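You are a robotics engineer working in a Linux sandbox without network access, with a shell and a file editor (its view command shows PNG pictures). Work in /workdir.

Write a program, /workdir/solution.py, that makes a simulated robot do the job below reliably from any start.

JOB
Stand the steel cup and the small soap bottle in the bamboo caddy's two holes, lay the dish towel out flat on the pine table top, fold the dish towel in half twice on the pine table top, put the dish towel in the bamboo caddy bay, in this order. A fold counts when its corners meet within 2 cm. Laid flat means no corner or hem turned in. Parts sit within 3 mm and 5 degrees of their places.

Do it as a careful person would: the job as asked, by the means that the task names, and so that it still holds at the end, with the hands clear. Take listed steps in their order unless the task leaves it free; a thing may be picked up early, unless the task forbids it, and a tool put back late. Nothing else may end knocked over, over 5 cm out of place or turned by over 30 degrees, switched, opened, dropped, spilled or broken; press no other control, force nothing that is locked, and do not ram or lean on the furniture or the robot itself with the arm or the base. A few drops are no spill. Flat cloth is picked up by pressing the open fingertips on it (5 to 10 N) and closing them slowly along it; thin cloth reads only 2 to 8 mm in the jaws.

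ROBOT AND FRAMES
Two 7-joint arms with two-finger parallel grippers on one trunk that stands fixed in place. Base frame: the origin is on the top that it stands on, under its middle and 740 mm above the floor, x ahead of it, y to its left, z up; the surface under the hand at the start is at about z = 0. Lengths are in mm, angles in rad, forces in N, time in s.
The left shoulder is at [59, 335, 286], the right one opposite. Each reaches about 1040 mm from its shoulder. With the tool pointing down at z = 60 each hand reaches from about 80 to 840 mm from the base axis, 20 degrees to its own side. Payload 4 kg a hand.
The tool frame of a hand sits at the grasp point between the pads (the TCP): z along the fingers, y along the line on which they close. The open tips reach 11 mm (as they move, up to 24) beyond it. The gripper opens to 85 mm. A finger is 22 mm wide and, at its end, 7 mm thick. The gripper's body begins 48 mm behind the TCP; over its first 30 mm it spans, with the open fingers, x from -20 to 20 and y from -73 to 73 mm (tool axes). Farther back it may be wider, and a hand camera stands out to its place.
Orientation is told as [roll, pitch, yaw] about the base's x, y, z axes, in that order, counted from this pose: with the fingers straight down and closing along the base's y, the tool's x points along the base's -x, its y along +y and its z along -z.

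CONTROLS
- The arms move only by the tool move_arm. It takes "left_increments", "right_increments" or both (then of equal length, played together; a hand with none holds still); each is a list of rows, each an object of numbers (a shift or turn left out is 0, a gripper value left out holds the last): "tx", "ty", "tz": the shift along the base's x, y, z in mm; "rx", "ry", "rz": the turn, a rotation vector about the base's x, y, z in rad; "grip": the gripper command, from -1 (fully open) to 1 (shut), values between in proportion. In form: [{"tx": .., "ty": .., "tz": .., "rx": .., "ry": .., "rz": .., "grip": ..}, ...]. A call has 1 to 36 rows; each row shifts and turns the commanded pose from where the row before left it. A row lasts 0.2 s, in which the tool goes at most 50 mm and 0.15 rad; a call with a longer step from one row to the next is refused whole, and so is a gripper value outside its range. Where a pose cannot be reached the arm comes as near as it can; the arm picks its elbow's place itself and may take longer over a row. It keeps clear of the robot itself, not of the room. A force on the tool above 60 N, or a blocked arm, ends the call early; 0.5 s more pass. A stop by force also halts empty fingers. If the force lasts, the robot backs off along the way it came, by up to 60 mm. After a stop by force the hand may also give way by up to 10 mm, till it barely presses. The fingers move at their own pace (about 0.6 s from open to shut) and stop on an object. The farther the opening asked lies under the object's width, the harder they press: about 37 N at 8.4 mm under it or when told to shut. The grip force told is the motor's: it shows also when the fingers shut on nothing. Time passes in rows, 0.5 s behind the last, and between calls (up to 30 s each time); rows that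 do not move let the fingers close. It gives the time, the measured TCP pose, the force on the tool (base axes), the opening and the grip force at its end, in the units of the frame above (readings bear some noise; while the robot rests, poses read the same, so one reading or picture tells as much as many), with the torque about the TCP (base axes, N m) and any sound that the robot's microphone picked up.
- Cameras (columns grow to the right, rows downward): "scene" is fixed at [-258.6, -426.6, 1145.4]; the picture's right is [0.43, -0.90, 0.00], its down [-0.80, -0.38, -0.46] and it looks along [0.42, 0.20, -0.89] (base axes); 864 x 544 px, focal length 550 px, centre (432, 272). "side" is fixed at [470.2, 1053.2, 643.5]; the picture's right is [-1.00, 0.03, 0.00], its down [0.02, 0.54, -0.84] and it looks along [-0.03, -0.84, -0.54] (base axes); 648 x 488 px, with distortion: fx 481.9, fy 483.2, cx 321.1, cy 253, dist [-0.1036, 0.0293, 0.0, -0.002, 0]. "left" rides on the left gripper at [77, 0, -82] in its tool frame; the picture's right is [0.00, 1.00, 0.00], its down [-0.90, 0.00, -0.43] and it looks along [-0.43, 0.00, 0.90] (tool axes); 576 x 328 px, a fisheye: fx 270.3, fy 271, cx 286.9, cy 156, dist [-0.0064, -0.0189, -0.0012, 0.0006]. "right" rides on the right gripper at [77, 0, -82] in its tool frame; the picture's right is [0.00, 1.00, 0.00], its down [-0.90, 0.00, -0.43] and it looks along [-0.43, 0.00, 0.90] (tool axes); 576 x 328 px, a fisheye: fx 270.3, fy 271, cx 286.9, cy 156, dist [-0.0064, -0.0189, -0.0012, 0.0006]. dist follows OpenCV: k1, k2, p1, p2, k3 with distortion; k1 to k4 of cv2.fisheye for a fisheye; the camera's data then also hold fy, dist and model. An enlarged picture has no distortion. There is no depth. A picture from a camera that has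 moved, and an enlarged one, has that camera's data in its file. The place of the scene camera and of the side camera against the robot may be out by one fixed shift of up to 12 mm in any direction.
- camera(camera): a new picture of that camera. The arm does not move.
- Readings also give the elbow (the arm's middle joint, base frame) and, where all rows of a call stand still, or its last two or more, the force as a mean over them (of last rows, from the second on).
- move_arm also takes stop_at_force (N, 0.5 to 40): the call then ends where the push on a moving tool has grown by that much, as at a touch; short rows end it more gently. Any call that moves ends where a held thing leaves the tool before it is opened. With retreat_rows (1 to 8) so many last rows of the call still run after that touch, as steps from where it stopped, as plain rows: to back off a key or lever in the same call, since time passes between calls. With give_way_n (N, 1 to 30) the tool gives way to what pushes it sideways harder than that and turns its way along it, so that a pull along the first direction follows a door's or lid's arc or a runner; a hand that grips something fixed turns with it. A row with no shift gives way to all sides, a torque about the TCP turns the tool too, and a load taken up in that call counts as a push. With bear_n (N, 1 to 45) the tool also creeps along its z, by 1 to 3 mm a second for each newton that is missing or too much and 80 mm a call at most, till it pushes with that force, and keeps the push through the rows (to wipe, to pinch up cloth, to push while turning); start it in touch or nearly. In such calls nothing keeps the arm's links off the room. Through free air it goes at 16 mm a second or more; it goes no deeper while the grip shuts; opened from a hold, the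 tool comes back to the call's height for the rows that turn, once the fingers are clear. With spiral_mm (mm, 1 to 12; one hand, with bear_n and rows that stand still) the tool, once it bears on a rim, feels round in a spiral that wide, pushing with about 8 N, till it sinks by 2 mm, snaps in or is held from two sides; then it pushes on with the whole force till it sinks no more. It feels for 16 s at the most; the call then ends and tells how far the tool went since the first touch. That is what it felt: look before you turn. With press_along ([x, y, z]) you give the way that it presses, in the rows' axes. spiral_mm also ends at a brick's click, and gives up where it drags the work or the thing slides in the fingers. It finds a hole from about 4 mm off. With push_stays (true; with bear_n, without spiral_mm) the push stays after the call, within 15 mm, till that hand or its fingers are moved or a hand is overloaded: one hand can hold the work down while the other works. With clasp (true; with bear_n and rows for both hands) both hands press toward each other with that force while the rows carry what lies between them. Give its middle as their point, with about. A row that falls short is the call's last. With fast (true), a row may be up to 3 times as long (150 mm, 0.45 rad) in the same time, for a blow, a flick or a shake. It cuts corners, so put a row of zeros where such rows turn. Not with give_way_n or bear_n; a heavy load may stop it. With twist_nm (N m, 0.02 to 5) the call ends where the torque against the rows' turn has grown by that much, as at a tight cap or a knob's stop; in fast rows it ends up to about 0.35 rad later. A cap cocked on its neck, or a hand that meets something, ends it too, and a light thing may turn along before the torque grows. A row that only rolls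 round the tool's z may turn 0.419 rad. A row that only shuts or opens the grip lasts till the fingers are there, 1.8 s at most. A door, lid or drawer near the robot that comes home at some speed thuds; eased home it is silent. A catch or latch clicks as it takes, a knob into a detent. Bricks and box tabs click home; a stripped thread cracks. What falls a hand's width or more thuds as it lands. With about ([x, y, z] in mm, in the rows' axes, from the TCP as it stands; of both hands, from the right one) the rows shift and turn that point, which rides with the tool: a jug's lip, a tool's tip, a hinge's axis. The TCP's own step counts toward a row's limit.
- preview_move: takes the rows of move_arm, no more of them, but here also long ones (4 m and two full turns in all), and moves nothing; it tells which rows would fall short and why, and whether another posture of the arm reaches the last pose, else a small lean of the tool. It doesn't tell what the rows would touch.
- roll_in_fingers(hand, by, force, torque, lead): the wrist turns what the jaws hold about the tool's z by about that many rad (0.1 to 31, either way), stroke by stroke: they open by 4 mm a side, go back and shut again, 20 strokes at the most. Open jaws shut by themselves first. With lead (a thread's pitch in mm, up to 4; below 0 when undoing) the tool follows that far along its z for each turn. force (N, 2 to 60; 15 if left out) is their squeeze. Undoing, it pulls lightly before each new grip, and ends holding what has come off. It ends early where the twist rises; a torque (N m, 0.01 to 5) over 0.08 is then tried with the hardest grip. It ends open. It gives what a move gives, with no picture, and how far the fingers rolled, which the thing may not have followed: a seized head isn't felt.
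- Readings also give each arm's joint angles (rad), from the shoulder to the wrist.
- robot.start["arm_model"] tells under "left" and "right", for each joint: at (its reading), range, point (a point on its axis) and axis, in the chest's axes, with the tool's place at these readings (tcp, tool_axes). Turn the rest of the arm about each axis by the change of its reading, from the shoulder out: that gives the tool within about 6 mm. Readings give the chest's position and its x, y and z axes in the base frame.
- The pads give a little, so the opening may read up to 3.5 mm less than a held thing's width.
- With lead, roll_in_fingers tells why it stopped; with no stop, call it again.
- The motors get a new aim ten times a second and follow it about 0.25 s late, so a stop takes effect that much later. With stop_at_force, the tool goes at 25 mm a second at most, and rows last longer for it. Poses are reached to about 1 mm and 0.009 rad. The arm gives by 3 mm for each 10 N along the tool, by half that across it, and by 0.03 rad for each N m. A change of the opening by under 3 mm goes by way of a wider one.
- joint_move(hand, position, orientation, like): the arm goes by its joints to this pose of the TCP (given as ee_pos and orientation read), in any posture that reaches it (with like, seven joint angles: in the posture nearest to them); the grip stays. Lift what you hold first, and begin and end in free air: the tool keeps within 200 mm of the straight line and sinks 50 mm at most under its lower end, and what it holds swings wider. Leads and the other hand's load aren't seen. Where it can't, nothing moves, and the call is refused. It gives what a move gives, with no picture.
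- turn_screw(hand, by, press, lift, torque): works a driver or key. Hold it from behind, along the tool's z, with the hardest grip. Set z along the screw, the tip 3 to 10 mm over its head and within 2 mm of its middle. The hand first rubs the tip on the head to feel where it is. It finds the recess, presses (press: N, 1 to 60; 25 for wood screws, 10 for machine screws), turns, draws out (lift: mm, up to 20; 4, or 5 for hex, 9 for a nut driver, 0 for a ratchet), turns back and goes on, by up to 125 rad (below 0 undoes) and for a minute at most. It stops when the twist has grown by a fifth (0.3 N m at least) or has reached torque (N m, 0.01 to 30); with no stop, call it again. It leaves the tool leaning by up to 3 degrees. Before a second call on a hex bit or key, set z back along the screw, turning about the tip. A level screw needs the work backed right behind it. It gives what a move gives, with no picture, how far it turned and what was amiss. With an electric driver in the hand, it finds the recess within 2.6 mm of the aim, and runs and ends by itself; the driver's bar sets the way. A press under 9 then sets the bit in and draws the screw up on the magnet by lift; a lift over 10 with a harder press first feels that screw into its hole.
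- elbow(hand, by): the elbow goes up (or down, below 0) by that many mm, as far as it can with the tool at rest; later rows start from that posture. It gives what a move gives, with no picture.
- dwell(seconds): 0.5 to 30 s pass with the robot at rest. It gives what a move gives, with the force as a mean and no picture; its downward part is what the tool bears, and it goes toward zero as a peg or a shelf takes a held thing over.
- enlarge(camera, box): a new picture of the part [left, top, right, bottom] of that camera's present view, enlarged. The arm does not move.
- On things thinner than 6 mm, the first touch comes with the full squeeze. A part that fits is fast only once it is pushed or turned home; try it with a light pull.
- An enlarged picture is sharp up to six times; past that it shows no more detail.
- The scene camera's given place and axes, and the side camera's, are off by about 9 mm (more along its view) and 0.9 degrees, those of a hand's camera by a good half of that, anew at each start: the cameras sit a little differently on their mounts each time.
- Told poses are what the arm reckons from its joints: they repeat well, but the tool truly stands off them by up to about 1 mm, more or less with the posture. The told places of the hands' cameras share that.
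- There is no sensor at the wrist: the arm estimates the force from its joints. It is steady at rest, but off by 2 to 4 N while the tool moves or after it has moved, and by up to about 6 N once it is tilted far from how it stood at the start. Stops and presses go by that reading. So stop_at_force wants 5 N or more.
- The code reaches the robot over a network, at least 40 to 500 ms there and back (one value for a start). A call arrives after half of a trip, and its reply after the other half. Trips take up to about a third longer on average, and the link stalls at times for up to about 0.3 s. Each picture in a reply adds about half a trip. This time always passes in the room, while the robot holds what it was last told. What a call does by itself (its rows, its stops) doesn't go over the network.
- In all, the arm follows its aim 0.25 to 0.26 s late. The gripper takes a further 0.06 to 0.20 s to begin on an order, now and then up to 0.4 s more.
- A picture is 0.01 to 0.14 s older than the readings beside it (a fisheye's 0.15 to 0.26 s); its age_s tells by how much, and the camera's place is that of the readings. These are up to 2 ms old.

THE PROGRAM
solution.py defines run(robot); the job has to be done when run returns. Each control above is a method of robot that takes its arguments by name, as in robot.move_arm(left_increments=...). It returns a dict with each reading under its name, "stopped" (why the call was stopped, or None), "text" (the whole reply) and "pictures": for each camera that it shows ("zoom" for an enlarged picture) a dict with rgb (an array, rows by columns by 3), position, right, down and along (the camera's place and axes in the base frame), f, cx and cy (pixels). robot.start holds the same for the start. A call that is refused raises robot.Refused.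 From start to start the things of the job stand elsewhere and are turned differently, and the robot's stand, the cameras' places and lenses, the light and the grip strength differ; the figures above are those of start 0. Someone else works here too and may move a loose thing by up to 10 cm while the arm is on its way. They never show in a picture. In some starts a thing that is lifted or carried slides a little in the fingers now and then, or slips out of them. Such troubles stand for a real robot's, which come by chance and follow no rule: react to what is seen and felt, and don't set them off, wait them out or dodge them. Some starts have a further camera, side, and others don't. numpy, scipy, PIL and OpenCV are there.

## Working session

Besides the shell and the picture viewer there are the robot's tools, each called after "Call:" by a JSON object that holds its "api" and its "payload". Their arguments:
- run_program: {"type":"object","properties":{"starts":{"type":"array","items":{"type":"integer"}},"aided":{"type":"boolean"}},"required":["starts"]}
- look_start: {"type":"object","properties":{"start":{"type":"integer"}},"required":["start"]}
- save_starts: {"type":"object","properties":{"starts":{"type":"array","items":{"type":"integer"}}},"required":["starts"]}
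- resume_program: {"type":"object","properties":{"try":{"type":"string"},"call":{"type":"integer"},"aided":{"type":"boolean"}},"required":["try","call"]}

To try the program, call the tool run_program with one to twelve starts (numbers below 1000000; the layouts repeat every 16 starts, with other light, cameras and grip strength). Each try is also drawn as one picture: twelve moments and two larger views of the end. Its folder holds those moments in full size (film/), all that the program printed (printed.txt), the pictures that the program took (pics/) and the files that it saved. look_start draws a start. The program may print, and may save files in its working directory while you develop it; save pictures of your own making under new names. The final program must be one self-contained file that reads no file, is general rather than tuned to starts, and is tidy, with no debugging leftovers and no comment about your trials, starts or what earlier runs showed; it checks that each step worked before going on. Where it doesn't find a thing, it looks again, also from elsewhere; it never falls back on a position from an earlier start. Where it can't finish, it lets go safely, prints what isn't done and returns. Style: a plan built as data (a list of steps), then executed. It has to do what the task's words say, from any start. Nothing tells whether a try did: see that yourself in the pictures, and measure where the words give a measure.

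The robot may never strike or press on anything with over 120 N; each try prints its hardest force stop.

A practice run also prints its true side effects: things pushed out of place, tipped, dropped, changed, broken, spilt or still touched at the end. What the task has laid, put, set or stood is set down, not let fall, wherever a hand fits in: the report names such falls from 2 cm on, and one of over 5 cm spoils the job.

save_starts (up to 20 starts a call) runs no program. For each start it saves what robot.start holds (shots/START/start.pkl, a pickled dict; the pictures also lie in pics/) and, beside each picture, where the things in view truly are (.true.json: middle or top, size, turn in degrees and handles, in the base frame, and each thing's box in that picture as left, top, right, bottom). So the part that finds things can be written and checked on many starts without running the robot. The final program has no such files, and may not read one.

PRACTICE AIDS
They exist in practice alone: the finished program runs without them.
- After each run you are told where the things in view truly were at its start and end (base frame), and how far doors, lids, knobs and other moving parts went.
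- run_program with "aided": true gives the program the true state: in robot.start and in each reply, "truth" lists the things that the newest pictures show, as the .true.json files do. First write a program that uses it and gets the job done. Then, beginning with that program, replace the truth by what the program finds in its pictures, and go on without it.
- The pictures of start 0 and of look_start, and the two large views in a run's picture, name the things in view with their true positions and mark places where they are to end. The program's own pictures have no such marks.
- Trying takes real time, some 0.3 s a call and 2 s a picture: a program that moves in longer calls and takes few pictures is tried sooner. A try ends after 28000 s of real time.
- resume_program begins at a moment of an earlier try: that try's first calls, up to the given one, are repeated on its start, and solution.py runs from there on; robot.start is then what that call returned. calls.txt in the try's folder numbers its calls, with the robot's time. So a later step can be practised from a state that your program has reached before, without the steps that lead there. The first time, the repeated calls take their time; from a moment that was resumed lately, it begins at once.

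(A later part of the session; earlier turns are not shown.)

View /workdir/tmp/a.png

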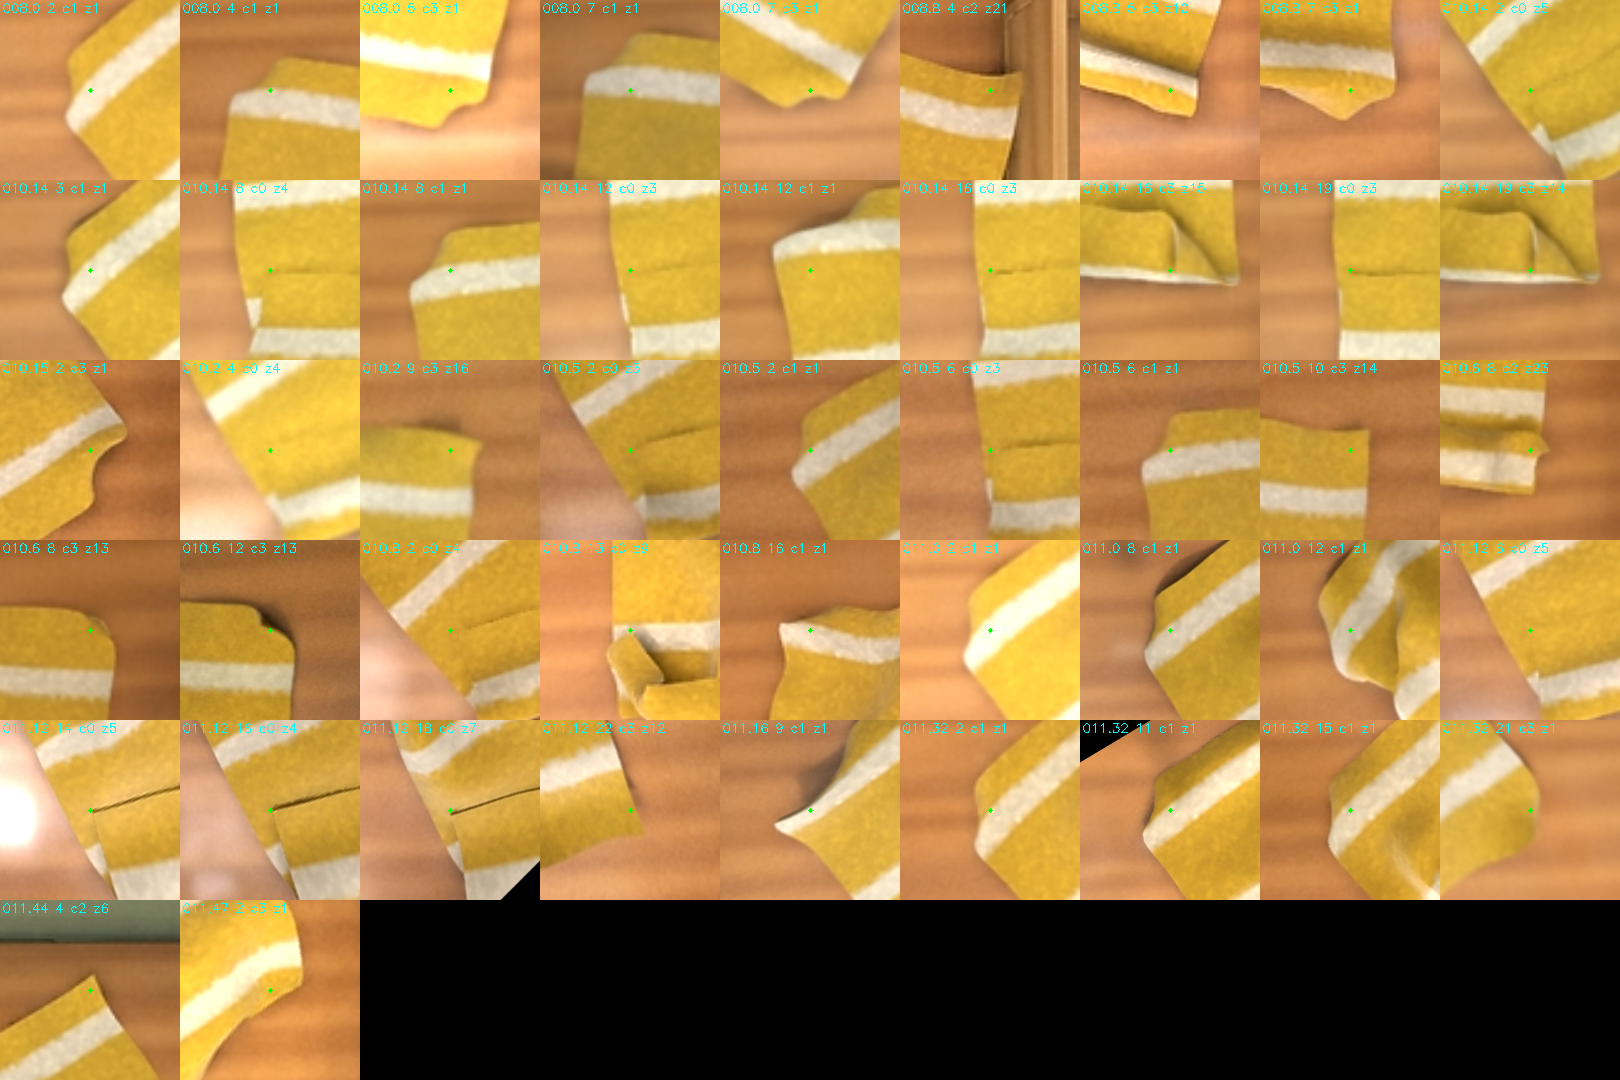

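```bash
cd /workdir && ls -la . dev tmp runs | head -150 && wc -l dev/*.py
```

```text
.:
total 112
drwxr-xr-x  8 agent agent  4096 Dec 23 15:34 .
drwxr-xr-x 22 root  root   4096 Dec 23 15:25 ..
drwxr-xr-x  2 agent agent  4096 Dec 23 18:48 dev
drwxr-xr-x  2 agent agent  4096 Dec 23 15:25 pics
drwxr-xr-x 95 agent agent  4096 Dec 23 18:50 runs
drwxr-xr-x 22 agent agent  4096 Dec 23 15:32 shots
-rw-r--r--  1 agent agent 79918 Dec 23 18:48 solution.py
drwxr-xr-x  3 agent agent  4096 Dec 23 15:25 start0
drwxr-xr-x  2 agent agent  4096 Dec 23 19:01 tmp

dev:
total 172
drwxr-xr-x 2 agent agent  4096 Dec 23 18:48 .
drwxr-xr-x 8 agent agent  4096 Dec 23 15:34 ..
-rw-r--r-- 1 agent agent  2061 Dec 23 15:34 base0.py
-rw-r--r-- 1 agent agent   693 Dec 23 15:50 data.py
-rw-r--r-- 1 agent agent  1552 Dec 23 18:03 devlib.py
-rw-r--r-- 1 agent agent  1628 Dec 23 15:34 e1.py
-rw-r--r-- 1 agent agent  1825 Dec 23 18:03 e10.py
-rw-r--r-- 1 agent agent  3185 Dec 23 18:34 e11.py
-rw-r--r-- 1 agent agent   966 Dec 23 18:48 e12.py
-rw-r--r-- 1 agent agent  1711 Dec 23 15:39 e2.py
-rw-r--r-- 1 agent agent  1088 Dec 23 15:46 e3.py
-rw-r--r-- 1 agent agent  3437 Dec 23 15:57 e4.py
-rw-r--r-- 1 agent agent  2636 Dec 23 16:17 e5.py
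-rw-r--r-- 1 agent agent  1717 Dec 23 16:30 e6.py
-rw-r--r-- 1 agent agent   409 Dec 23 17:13 e7.py
-rw-r--r-- 1 agent agent  1204 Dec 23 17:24 e8.py
-rw-r--r-- 1 agent agent  4951 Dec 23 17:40 e9.py
-rwxr-xr-x 1 agent agent   147 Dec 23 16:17 mk.sh
-rw-r--r-- 1 agent agent  3228 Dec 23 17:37 mock.py
-rw-r--r-- 1 agent agent   750 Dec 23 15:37 mont.py
-rw-r--r-- 1 agent agent  2579 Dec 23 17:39 p0_head.py
-rw-r--r-- 1 agent agent 18712 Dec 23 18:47 p1_motion.py
-rw-r--r-- 1 agent agent 10242 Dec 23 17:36 p2_view.py
-rw-r--r-- 1 agent agent  8032 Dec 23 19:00 p3_find.py
-rw-r--r-- 1 agent agent  6794 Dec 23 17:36 p4_cloth.py
-rw-r--r-- 1 agent agent  6823 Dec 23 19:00 p5_eyes.py
-rw-r--r-- 1 agent agent  7834 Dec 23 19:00 p6_vessel.py
-rw-r--r-- 1 agent agent 13440 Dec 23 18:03 p7_towel.py
-rw-r--r-- 1 agent agent  2902 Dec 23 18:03 xlib.py

runs:
total 380
drwxr-xr-x 95 agent agent 4096 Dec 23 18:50 .
drwxr-xr-x  8 agent agent 4096 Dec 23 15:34 ..
drwxr-xr-x  4 agent agent 4096 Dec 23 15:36 002_start0
drwxr-xr-x  4 agent agent 4096 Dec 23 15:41 003_start0
drwxr-xr-x  4 agent agent 4096 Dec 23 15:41 003_start2
drwxr-xr-x  4 agent agent 4096 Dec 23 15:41 003_start3
drwxr-xr-x  4 agent agent 4096 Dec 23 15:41 003_start8
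drwxr-xr-x  4 agent agent 4096 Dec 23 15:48 004_start0
drwxr-xr-x  4 agent agent 4096 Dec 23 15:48 004_start1
drwxr-xr-x  4 agent agent 4096 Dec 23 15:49 004_start11
drwxr-xr-x  4 agent agent 4096 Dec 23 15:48 004_start12
drwxr-xr-x  4 agent agent 4096 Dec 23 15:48 004_start13
drwxr-xr-x  4 agent agent 4096 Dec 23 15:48 004_start14
drwxr-xr-x  4 agent agent 4096 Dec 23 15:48 004_start15
drwxr-xr-x  4 agent agent 4096 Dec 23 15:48 004_start18
drwxr-xr-x  4 agent agent 4096 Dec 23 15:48 004_start2
drwxr-xr-x  4 agent agent 4096 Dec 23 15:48 004_start4
drwxr-xr-x  4 agent agent 4096 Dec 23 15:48 004_start7
drwxr-xr-x  4 agent agent 4096 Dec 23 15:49 004_start9
drwxr-xr-x  4 agent agent 4096 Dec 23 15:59 005_start11
drwxr-xr-x  4 agent agent 4096 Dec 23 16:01 005_start13
drwxr-xr-x  4 agent agent 4096 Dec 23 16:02 005_start5
drwxr-xr-x  4 agent agent 4096 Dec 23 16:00 005_start7
drwxr-xr-x  4 agent agent 4096 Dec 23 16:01 005_start8
drwxr-xr-x  4 agent agent 4096 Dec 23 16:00 005_start9
drwxr-xr-x  4 agent agent 4096 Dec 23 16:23 006_start0
drwxr-xr-x  4 agent agent 4096 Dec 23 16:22 006_start12
drwxr-xr-x  4 agent agent 4096 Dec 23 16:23 006_start13
drwxr-xr-x  4 agent agent 4096 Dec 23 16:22 006_start5
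drwxr-xr-x  4 agent agent 4096 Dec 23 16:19 006_start7
drwxr-xr-x  4 agent agent 4096 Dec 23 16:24 006_start8
drwxr-xr-x  4 agent agent 4096 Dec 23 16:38 007_start0
drwxr-xr-x  4 agent agent 4096 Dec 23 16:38 007_start11
drwxr-xr-x  4 agent agent 4096 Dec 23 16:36 007_start12
drwxr-xr-x  4 agent agent 4096 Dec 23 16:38 007_start14
drwxr-xr-x  4 agent agent 4096 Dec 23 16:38 007_start2
drwxr-xr-x  4 agent agent 4096 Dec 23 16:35 007_start4
drwxr-xr-x  4 agent agent 4096 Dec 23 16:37 007_start6
drwxr-xr-x  4 agent agent 4096 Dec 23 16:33 007_start8
drwxr-xr-x  4 agent agent 4096 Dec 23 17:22 008_start0
drwxr-xr-x  4 agent agent 4096 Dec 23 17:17 008_start1
drwxr-xr-x  4 agent agent 4096 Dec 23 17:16 008_start12
drwxr-xr-x  4 agent agent 4096 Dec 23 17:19 008_start13
drwxr-xr-x  4 agent agent 4096 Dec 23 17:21 008_start2
drwxr-xr-x  4 agent agent 4096 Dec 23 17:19 008_start4
drwxr-xr-x  4 agent agent 4096 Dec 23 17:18 008_start7
drwxr-xr-x  4 agent agent 4096 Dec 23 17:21 008_start8
drwxr-xr-x  4 agent agent 4096 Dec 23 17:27 009_start13
drwxr-xr-x  4 agent agent 4096 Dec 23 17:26 009_start4
drwxr-xr-x  4 agent agent 4096 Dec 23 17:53 010_start0
drwxr-xr-x  4 agent agent 4096 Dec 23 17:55 010_start1
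drwxr-xr-x  4 agent agent 4096 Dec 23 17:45 010_start12
drwxr-xr-x  4 agent agent 4096 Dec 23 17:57 010_start13
drwxr-xr-x  4 agent agent 4096 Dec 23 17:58 010_start14
drwxr-xr-x  4 agent agent 4096 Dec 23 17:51 010_start15
drwxr-xr-x  4 agent agent 4096 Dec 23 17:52 010_start2
drwxr-xr-x  4 agent agent 4096 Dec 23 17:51 010_start5
drwxr-xr-x  4 agent agent 4096 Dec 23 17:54 010_start6
drwxr-xr-x  4 agent agent 4096 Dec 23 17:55 010_start8
drwxr-xr-x  4 agent agent 4096 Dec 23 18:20 011_start0
drwxr-xr-x  4 agent agent 4096 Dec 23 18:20 011_start12
drwxr-xr-x  4 agent agent 4096 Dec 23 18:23 011_start15
drwxr-xr-x  4 agent agent 4096 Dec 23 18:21 011_start16
drwxr-xr-x  4 agent agent 4096 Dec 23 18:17 011_start28
drwxr-xr-x  4 agent agent 4096 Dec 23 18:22 011_start31
drwxr-xr-x  4 agent agent 4096 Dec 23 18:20 011_start32
drwxr-xr-x  4 agent agent 4096 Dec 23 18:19 011_start44
drwxr-xr-x  4 agent agent 4096 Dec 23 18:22 011_start47
drwxr-xr-x  4 agent agent 4096 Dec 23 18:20 011_start48
drwxr-xr-x  4 agent agent 4096 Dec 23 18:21 011_start63
drwxr-xr-x  4 agent agent 4096 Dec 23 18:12 011_start79
drwxr-xr-x  4 agent agent 4096 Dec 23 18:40 012_start0
drwxr-xr-x  4 agent agent 4096 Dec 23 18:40 012_start1
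drwxr-xr-x  4 agent agent 4096 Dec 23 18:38 012_start11
drwxr-xr-x  4 agent agent 4096 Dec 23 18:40 012_start12
drwxr-xr-x  4 agent agent 4096 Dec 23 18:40 012_start13
drwxr-xr-x  4 agent agent 4096 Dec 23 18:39 012_start14
drwxr-xr-x  4 agent agent 4096 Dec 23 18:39 012_start15
drwxr-xr-x  4 agent agent 4096 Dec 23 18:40 012_start2
drwxr-xr-x  4 agent agent 4096 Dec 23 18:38 012_start4
drwxr-xr-x  4 agent agent 4096 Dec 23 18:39 012_start5
drwxr-xr-x  4 agent agent 4096 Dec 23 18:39 012_start7
drwxr-xr-x  4 agent agent 4096 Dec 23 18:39 012_start9
drwxr-xr-x  4 agent agent 4096 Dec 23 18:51 013_start19
drwxr-xr-x  4 agent agent 4096 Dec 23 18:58 013_start20
drwxr-xr-x  4 agent agent 4096 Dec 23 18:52 013_start22
drwxr-xr-x  4 agent agent 4096 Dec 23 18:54 013_start23
drwxr-xr-x  4 agent agent 4096 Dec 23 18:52 013_start24
drwxr-xr-x  4 agent agent 4096 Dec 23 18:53 013_start25
drwxr-xr-x  4 agent agent 4096 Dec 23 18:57 013_start26
drwxr-xr-x  4 agent agent 4096 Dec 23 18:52 013_start27
drwxr-xr-x  4 agent agent 4096 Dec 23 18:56 013_start36
drwxr-xr-x  4 agent agent 4096 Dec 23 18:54 013_start39
drwxr-xr-x  4 agent agent 4096 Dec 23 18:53 013_start43
drwxr-xr-x  4 agent agent 4096 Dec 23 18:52 013_start45

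tmp:
total 15600
drwxr-xr-x 2 agent agent    4096 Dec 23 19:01 .
drwxr-xr-x 8 agent agent    4096 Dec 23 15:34 ..
-rw-r--r-- 1 agent agent 1651521 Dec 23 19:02 a.png
-rw-r--r-- 1 agent agent     837 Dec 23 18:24 an11.py
-rw-r--r-- 1 agent agent  640268 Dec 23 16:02 b.png
-rw-r--r-- 1 agent agent    1018 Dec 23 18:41 b1.py
    43 dev/base0.py
    15 dev/data.py
    30 dev/devlib.py
    22 dev/e1.py
    33 dev/e10.py
    39 dev/e11.py
    15 dev/e12.py
    26 dev/e2.py
    20 dev/e3.py
    48 dev/e4.py
    36 dev/e5.py
    21 dev/e6.py
    12 dev/e7.py
    18 dev/e8.py
    88 dev/e9.py
    43 dev/mock.py
    16 dev/mont.py
   102 dev/p0_head.py
   370 dev/p1_motion.py
   216 dev/p2_view.py
   161 dev/p3_find.py
   124 dev/p4_cloth.py
   148 dev/p5_eyes.py
   157 dev/p6_vessel.py
   287 dev/p7_towel.py
    44 dev/xlib.py
  2134 total
```

```bash
cd /workdir && cat dev/p0_head.py dev/p1_motion.py
```

```text
"""Stow the cup and the soap bottle in the caddy, then spread, fold and stow the dish towel.

Lengths are in mm and angles in rad, in the robot's base frame.
"""
from dataclasses import dataclass, field
from itertools import combinations, product

import cv2
import numpy as np
from scipy import ndimage
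from scipy.optimize import least_squares, minimize
from scipy.spatial.transform import Rotation

HANDS = ("left", "right")
SIDES = {"left": 1.0, "right": -1.0}
UP, AHEAD = np.array([0.0, 0.0, 1.0]), np.array([1.0, 0.0])


class Trouble(Exception):
    """A step did not work out."""


# ---------------------------------------------------------------- geometry

def unit(v):
    v = np.asarray(v, float)
    return v / np.maximum(np.linalg.norm(v, axis=-1, keepdims=True), 1e-9)


def dist(a, b):
    return float(np.linalg.norm(np.subtract(a, b)))


def at(xy, z):
    return np.array([xy[0], xy[1], z], float)


def bearing(v):
    return float(np.arctan2(v[1], v[0]))


def toward(angle):
    return np.array([np.cos(angle), np.sin(angle)])


def across(v):
    return np.array([-v[1], v[0]], float)


def wrap(angle):
    return (angle + np.pi) % (2 * np.pi) - np.pi


def turn(rotvec):
    return Rotation.from_rotvec(rotvec).as_matrix()


def turn_between(a, b):
    return Rotation.from_matrix(b @ np.swapaxes(a, -1, -2)).as_rotvec()


def grip_frame(heading, lean=0.0):
    """Fingers down, the camera's side at `heading`, the fingertips swung to that side by `lean`."""
    return turn(UP * heading) @ np.diag([1.0, -1.0, -1.0]) @ turn([0.0, lean, 0.0])


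def tipped(frame, direction, angle):
    """The frame with its fingertips swung by `angle` toward a level direction."""
    return turn(at(across(unit(direction)), 0) * -angle) @ frame


@dataclass
class Pose:
    p: np.ndarray
    R: np.ndarray
    gap: float = None

    def shifted(self, by, gap=None):
        return Pose(self.p + np.asarray(by, float), self.R, gap)

    def at_height(self, z, gap=None):
        return Pose(at(self.p, z), self.R, gap)


def steps_between(a, b, stride, swing):
    spin = np.linalg.norm(turn_between(a.R, b.R))
    return max(1, int(np.ceil(dist(a.p, b.p) / stride)), int(np.ceil(spin / swing)))


def blend(a, b, count):
    spin = turn_between(a.R, b.R)
    return [Pose(a.p + (b.p - a.p) * k / count, turn(spin * k / count) @ a.R, b.gap)
            for k in range(1, count + 1)]


def densify(path, stride=45.0, swing=0.2):
    dense = [path[0]]
    for a, b in zip(path, path[1:]):
        dense += blend(a, b, steps_between(a, b, stride, swing))
    return dense


# ---------------------------------------------------------------- the arms and the room

FULL_GAP = 85.0
MOST_TWIST = 1.9
JOINT_MARGINS = np.array([0.25, 0.25, 0.25, 0.04, 0.25, 0.2, 0.25])
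HAND_BALLS = np.array([
    [0, 0, -68, 36], [0, 0, -110, 42], [0, 0, -160, 48], [0, 0, -215, 48], [0, 0, -265, 48],
    [77, 0, -86, 22], [45, 0, -115, 22], [55, 25, -165, 26], [55, -25, -165, 26],
    [0, -14, -40, 17], [0, 14, -40, 17], [0, -4, 6, 11], [0, 4, 6, 11]], float)
NO_LOAD = HAND_BALLS[0]
FINGER_SIDES = np.r_[np.zeros(len(HAND_BALLS) - 3), -1, 1, -1, 1]
MAST_BALLS = np.array([[-0.27 * max(z - 130, 0), 0, z, 45] for z in range(40, 760, 70)]
                      + [[-113, 0, 830, 75]], float)


class Chain:
    """The kinematics of one arm, for many postures at once."""

    def __init__(self, model, chest):
        self.zero = np.array(model["at"])
        self.low, self.high = np.array(model["range"]).T
        self.points = np.array(model["point"]) + chest
        self.axes = unit(model["axis"])
        self.skew = np.cross(np.eye(3), self.axes[:, None, :])
        self.tcp = np.array(model["tcp"]) + chest
        self.tool = Rotation.from_matrix(np.array(model["tool_axes"]).T).as_matrix()
        self.load = NO_LOAD

    def forward(self, q):
        change = (q - self.zero)[..., None, None]
        local = np.eye(3) + np.sin(change) * self.skew + (1 - np.cos(change)) * (self.skew @ self.skew)
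        R, shift = np.tile(np.eye(3), (len(q), 1, 1)), np.zeros((len(q), 3))
        points, axes = np.empty((2, len(q), 7, 3))
        for j, point in enumerate(self.points):
            points[:, j], axes[:, j] = R @ point + shift, R @ self.axes[j]
            R = R @ local[:, j]
            shift = points[:, j] - R @ point
        return points, axes, R @ self.tcp + shift, R @ self.tool

    def solve(self, q, pose, rounds):
        """Least-norm steps toward a pose, as the arm takes them; gives postures and misses in mm."""
        for k in range(rounds + 1):
            points, axes, tcp, R = self.forward(q)
            error = np.hstack([(pose.p - tcp) / 1000, turn_between(R, pose.R)])
            if k == rounds:
                break
            J = np.concatenate([np.cross(axes, tcp[:, None] - points) / 1000, axes], axis=2)
            gram = np.swapaxes(J, 1, 2) @ J + 2e-4 * np.eye(6)
            step = (J @ np.linalg.solve(gram, error[..., None]))[..., 0]
            q = q + step / np.maximum(1, np.abs(step).max(axis=1, keepdims=True) / 0.5)
        return q, np.linalg.norm(error * [1000, 1000, 1000, 200, 200, 200], axis=1)

    def postures(self, pose):
        """Postures that reach a pose, with the elbow swung from one side over the top to the other."""
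        shoulder, wrist = self.points[1], pose.p - dist(self.tcp, self.points[5]) * pose.R[:, 2]
        upper, fore = dist(self.points[3], shoulder), dist(self.points[5], self.points[3])
        line, span = unit(wrist - shoulder), dist(wrist, shoulder)
        along, top = (upper ** 2 - fore ** 2 + span ** 2) / (2 * span), unit(UP - line[2] * line)
        around = toward(np.linspace(-1.4, 1.4, 29)).T @ [top, np.cross(line, top)]
        elbows = shoulder + along * line + np.sqrt(max(upper ** 2 - along ** 2, 1)) * around
        q = np.tile([0, 0.6, 0, 1.5, 0, 1.0, 0], (len(elbows), 1))
        for j in range(7):
            points, axes, _, R = self.forward(q)
            have, want = ((points[:, 3] - shoulder, elbows - shoulder), (points[:, 5] - points[:, 3], wrist - points[:, 3]),
                          (R[..., 2], pose.R[:, 2]), (R[..., 0], pose.R[:, 0]))[j // 2]
            have, want = np.cross(axes[:, j], have), np.cross(axes[:, j], want)
            q[:, j] += np.arctan2((np.cross(have, want) * axes[:, j]).sum(axis=1), (have * want).sum(axis=1))
        q, miss = self.solve(q, pose, 4)
        q = wrap(np.r_[q[miss < 1], q[miss < 1] * [1, -1, 1, 1, 1, 1, 1] + [np.pi, 0, np.pi, 0, 0, 0, 0]])
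        return q[(self.slack(q) > 0) & (np.abs(q[:, 2]) < MOST_TWIST)]

    def slack(self, q):
        """How far the joints stay from where the arm begins to dodge their ends."""
        return (np.minimum(q - self.low, self.high - q) - JOINT_MARGINS).min(axis=1)

    def follow(self, q, poses):
        """The postures that the arm passes along poses (poses, postures, joints), and its worst misses."""
        trail, miss = [], 0
        for pose in poses:
            q, off = self.solve(q, pose, 2)
            trail.append(q)
            miss = np.maximum(miss, off)
        return np.array(trail), miss

    def balls(self, q, gap):
        """Balls that cover the arm and its load: middles (postures, balls, 3) and radii; the last four are the fingers."""
        points, _, tcp, R = self.forward(q)
        shoulder, elbow, wrist = points[:, 1], points[:, 3], points[:, 5]
        links = [shoulder + (elbow - shoulder) * k for k in (0.4, 0.6, 0.8, 1.0)]
        links += [elbow + (wrist - elbow) * k for k in (0.25, 0.5, 0.75, 1.0)]
        parts = np.r_[[self.load], HAND_BALLS]
        hand = parts[:, :3] + np.reshape(gap, (-1, 1, 1)) / 2 * FINGER_SIDES[:, None] * [0, 1, 0]
        middles = np.concatenate([np.stack(links, 1), tcp[:, None] + hand @ np.swapaxes(R, 1, 2)], axis=1)
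        return middles, np.r_[52, 52, 54, 58, 52, 48, 48, 54, parts[:, 3]]


@dataclass
class Room:
    """The two walls at the table, the wall cabinet with its lamp over it, and what stands on it."""
    back: float
    right: float
    things: dict = field(default_factory=dict)

    CABINET_DEPTH, CABINET_HEIGHT = 402.0, 676.0
    LAMP_FROM_WALL, LAMP_HALF, LAMP_HEIGHT = 360.0, 25.0, 660.0
    DOOR_FROM_CORNER, DOOR_FRAME = 630.0, 30.0

    def clearance(self, middles, radii, but=None):
        x, y, z = np.moveaxis(middles, -1, 0)
        under, before = self.CABINET_HEIGHT - z, self.back - self.CABINET_DEPTH - x
        beside, behind = y - self.right - self.DOOR_FRAME, x - self.back + self.DOOR_FROM_CORNER
        lamp = outside(self.LAMP_HEIGHT - z, np.abs(self.back - self.LAMP_FROM_WALL - x) - self.LAMP_HALF)
        gaps = [self.back - x, y - self.right, outside(under, before), outside(beside, behind), lamp]
        for middle, axis, half, rounding, top in (self.things[name] for name in self.things if name != but):
            off = middles[..., :2] - middle
            level = outside(np.abs(off @ axis) - half[0], np.abs(off @ across(axis)) - half[1]) - rounding
            gaps.append(outside(level, z - top))
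        free = np.min(gaps, axis=0) - radii
        free[:, :-4] = np.minimum(free[:, :-4], z[:, :-4] - radii[:-4])
        return free.min(axis=1)

    def put(self, name, middle, top, half=(0, 0), axis=(1, 0), rounding=0.0):
        self.things[name] = (np.array(middle[:2], float), np.array(axis, float), half, rounding, top)


def outside(a, b):
    """The signed distance from a corner whose faces lie at the signed distances a and b."""
    return np.hypot(np.maximum(a, 0), np.maximum(b, 0)) + np.minimum(np.maximum(a, b), 0)


def ball_gap(middles, radii, others, other_radii):
    apart = np.linalg.norm(middles[..., :, None, :] - others[..., None, :, :], axis=-1)
    return (apart - radii[:, None] - other_radii).min(axis=(-1, -2))


class Body:
    """Moves the two arms and keeps them clear of the room."""

    def __init__(self, robot):
        self.robot, self.state, self.room, self.target = robot, robot.start, None, None
        chest = np.array(robot.start["chest position"])
        self.chains = {hand: Chain(robot.start["arm_model"][hand], chest) for hand in HANDS}
        self.random = np.random.default_rng(0)

    def pose(self, hand):
        R = Rotation.from_euler("xyz", self.state[hand + "_orientation"]).as_matrix() @ np.diag([-1.0, 1, -1])
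        return Pose(np.array(self.state[hand + "_ee_pos"], float), R)

    def joints(self, hand):
        return np.array([self.state[hand + "_joint angles"]], float)

    def gap(self, hand):
        return self.state[hand + "_finger_gap"]

    def force(self, hand):
        return np.array(self.state[hand + "_wrist_force"], float)

    def call(self, control, **arguments):
        try:
            self.state = getattr(self.robot, control)(**arguments)
        except self.robot.Refused as refusal:
            raise Trouble(f"{control} was refused: {refusal}") from refusal
        return self.state["stopped"]

    def balls(self, hand):
        return self.chains[hand].balls(self.joints(hand), self.gap(hand))

    def clearance(self, hand, q, gap=None, alone=False):
        """How far an arm keeps from the room, the mast and, unless `alone`, the other arm and the thing it is after."""
        middles, radii = self.chains[hand].balls(q, self.gap(hand) if gap is None else gap)
        free = np.minimum(self.room.clearance(middles, radii, self.target if alone else None),
                          ball_gap(middles, radii, MAST_BALLS[:, :3], MAST_BALLS[:, 3]) - 10)
        if not alone:
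            free = np.minimum(free, ball_gap(middles, radii, *self.balls(other_hand(hand))) - 10)
        return free

    def gaps(self, hand, poses):
        gaps = [self.gap(hand)]
        for pose in poses:
            gaps.append(gaps[-1] if pose.gap is None else pose.gap)
        return np.array(gaps[1:], float)

    def rate(self, hand, q, path, later=()):
        """The merit of each posture for a path, and for poses to come `later`, when the other arm has moved.

        Below zero it will not do.
        """
        chain, poses = self.chains[hand], densify([*path, *later])
        trail, miss = chain.follow(q, poses)
        flat, gaps = trail.reshape(-1, 7), np.repeat(self.gaps(hand, poses), len(q))
        now = len(densify(path)) * len(q)
        free = self.clearance(hand, flat[:now], gaps[:now])
        if later:
            free = np.r_[free, self.clearance(hand, flat[now:], gaps[now:], alone=True)]
        points, _, tcp, _ = chain.forward(flat)
        own_side = SIDES[hand] * points[:, 3, 1] - np.minimum(SIDES[hand] * tcp[:, 1] - 120, 190)
        merit = np.min([free, own_side, 600 * chain.slack(flat)], axis=0).reshape(trail.shape[:2]).min(axis=0)
        return np.minimum(np.minimum(merit, 150 - 50 * miss), 40.0)

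    def best_posture(self, hand, path, later=()):
        q = self.chains[hand].postures(path[0])
        if not len(q):
            return -1000.0, None
        merit = self.rate(hand, q, path, later)
        best = np.argmax(merit - 2 * np.abs(q[:, 2]) - 2 * np.abs(q - self.joints(hand)).sum(axis=1))
        return float(merit[best]), q[best]

    def choose(self, hand, plans, enough=20.0):
        """Of plans (path, later poses, ...), the first that leaves enough room, or else the roomiest."""
        best = (0.0, None)
        for plan in plans:
            merit = self.best_posture(hand, *plan[:2])[0]
            if merit > best[0]:
                best = (merit, plan)
            if merit >= enough:
                break
        return best[1]

    def go_to_any(self, hand, poses):
        """Go to one of these poses, if possible to one of the first few by a straight move; False if to none."""
        poses = list(poses)
        for pose in poses[:32]:
            if self.can_glide(hand, [pose], (), 12.0):
                self.move({hand: [pose]}, rest=2)
                return True
        plan = self.choose(hand, (([pose], ()) for pose in poses))
        if plan:
            self.reach(hand, *plan)
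        return plan is not None

    def reach(self, hand, path, later=()):
        """Go through free air to the start of a path, in a posture that suits all of it."""
        merit, goal = self.best_posture(hand, path, later)
        if merit < 0:
            raise Trouble(f"the {hand} hand has no room at {np.round(path[0].p)}")
        if not self.can_glide(hand, path, later, min(merit, 20.0) - 3):
            self.swing(hand, goal)
        self.move({hand: path[:1]}, rest=2)

    def can_glide(self, hand, path, later, merit):
        """Whether a straight move of the tool is clear and leaves a posture that suits the path."""
        here, q = self.pose(hand), self.joints(hand)
        if np.linalg.norm(turn_between(here.R, path[0].R)) > 2.6:
            return False
        if self.rate(hand, q, [here, path[0]])[0] < max(min(merit, self.clearance(hand, q)[0] - 3), 0):
            return False
        q = self.chains[hand].follow(q, densify([here, path[0]]))[0][-1]
        return self.rate(hand, q, path, later)[0] >= max(merit, 0) and abs(q[0, 2]) < MOST_TWIST

    def swing(self, hand, goal):
        """Go by the joints to a posture; where the robot declines a way, try another."""
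        for attempt in range(6):
            try:
                for q in self.route(hand, self.joints(hand)[0], goal, detour=attempt > 0):
                    _, _, tcp, R = self.chains[hand].forward(q[None])
                    angles = Rotation.from_matrix(R[0] @ np.diag([-1.0, 1, -1])).as_euler("xyz")
                    stopped = self.call("joint_move", hand=hand, position=tcp[0].tolist(),
                                        orientation=angles.tolist(), like=q.tolist())
                    if stopped or np.abs(self.joints(hand) - q).max() > 0.35:
                        raise Trouble(f"the {hand} arm left its way: {stopped}")
                return
            except Trouble:
                if attempt == 5:
                    raise

    def route(self, hand, start, goal, detour):
        """Postures to pass on a clear way between two postures, the goal included."""
        chain, ends = self.chains[hand], np.array([start, goal])
        at_ends, lowest = self.clearance(hand, ends) - 3, min(*chain.forward(ends)[2][:, 2], 90.0) - 5

        def clear(a, b, margin, steps=12):
            trail = np.linspace(*np.broadcast_arrays(a, b), steps, axis=1).reshape(-1, 7)
            needed = np.minimum((at_ends + 12 * np.linalg.norm(trail[:, None] - ends, axis=-1)).min(axis=1), margin)
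            good = (self.clearance(hand, trail) >= needed) & (chain.forward(trail)[2][:, 2] >= lowest)
            return good.reshape(-1, steps).all(axis=1)

        if not detour and clear(ends[:1], ends[1:], 15, 24)[0]:
            return self.hops(chain, start, goal)
        for spread, count, margin in ((0.25, 100, 15), (0.5, 300, 15), (0.3, 300, 5), (0.7, 800, 5), (0.5, 800, 0)):
            vias = start + (goal - start) * self.random.random((count, 1)) + spread * self.random.normal(size=(count, 7))
            vias = np.clip(vias, chain.low + JOINT_MARGINS, chain.high - JOINT_MARGINS)
            vias = vias[clear(vias, vias, margin, 1)]
            firsts, lasts = (vias[clear(end, vias, margin)] for end in ends)
            ways = np.array([(start, a, b, goal) for a, b in product(firsts[:100], lasts[:100])]).reshape(-1, 4, 7)
            legs = np.linalg.norm(np.diff(ways, axis=1), axis=-1)
            ways = ways[np.argsort((legs + (legs > 0)).sum(axis=1))[:300]]
            for way in ways[clear(ways[:, 1], ways[:, 2], margin)]:
                if clear(way[:-1], way[1:], margin - 3, 30).all():
                    return [q for a, b in zip(way, way[1:]) if dist(a, b) for q in self.hops(chain, a, b)]
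        raise Trouble(f"the {hand} arm finds no clear way")

    @staticmethod
    def hops(chain, a, b):
        """Cuts a straight way of the joints into hops over which the tool strays little."""
        for count in range(1, 9):
            tcp = chain.forward(np.linspace(a, b, 2 * count + 1))[2]
            if np.linalg.norm(tcp[1::2] - (tcp[:-1:2] + tcp[2::2]) / 2, axis=1).max() < 45:
                break
        return list(np.linspace(a, b, count + 1)[1:])

    def lay_out(self, paths, stride=45.0, swing=0.14):
        """The poses of both hands, row by row, from where they stand."""
        poses = {hand: [self.pose(hand)] for hand in paths}
        for goals in zip(*paths.values()):
            count = max(steps_between(poses[hand][-1], goal, stride, swing) for hand, goal in zip(paths, goals))
            for hand, goal in zip(paths, goals):
                poses[hand] += blend(poses[hand][-1], goal, count)
        return poses

    def objection(self, poses):
        """Why the hands should not go along these poses, if there is a reason."""
        balls = {hand: self.balls(hand) for hand in HANDS}
        for hand, way in poses.items():
            trail, miss = self.chains[hand].follow(self.joints(hand), way)
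            balls[hand] = self.chains[hand].balls(trail[:, 0], self.gaps(hand, way))
            free = self.clearance(hand, trail[:, 0], self.gaps(hand, way), alone=True)
            if miss[0] > 8:
                return f"the {hand} hand would fall short"
            if free.min() < min(free[0], 0) - 4:
                return f"the {hand} arm would touch something near {np.round(way[np.argmin(free)].p)}"
        apart = ball_gap(*balls["left"], *balls["right"])
        return "the arms would meet" if apart.min() < min(apart[0], 8) - 4 else None

    def move(self, paths, stride=45.0, swing=0.14, rest=0, **options):
        """Lead one hand or both through poses; tells why the move was stopped, if it was."""
        poses = self.lay_out(paths, stride, swing)
        objection = self.objection(poses)
        if objection:
            raise Trouble(objection)
        rows = {hand: [row_between(a, b) for a, b in zip(way, way[1:])] + [{"tx": 0.0}] * rest
                for hand, way in poses.items()}
        stopped = self.play(rows, **options)
        if not options:
            if stopped:
                raise Trouble(stopped)
            for hand, way in poses.items():
                if dist(self.pose(hand).p, way[-1].p) > 12:
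                    raise Trouble(f"the {hand} hand fell short of {np.round(way[-1].p)}")
        return stopped

    def play(self, rows, **options):
        for first in range(0, len(next(iter(rows.values()))), 36):
            chunk = {hand + "_increments": r[first:first + 36] for hand, r in rows.items()}
            stopped = self.call("move_arm", **chunk, **options)
            if stopped:
                return stopped
        return None

    def set_gap(self, hands, gap):
        self.play({hand: [{"grip": grip_for(gap)}] for hand in hands})


def row_between(a, b):
    row = dict(zip(("tx", "ty", "tz", "rx", "ry", "rz"), np.r_[b.p - a.p, turn_between(a.R, b.R)].tolist()))
    return row if b.gap is None else {**row, "grip": grip_for(b.gap)}


def tip_reach(gap):
    """How far the fingertips reach beyond the TCP."""
    return 11 + 13.5 * np.sqrt(1 - np.clip(gap / FULL_GAP, 0, 1) ** 2)


def grip_for(gap):
    return float(np.clip(1 - 2 * gap / FULL_GAP, -1, 1))


def other_hand(hand):
    return HANDS[1 - HANDS.index(hand)]
```

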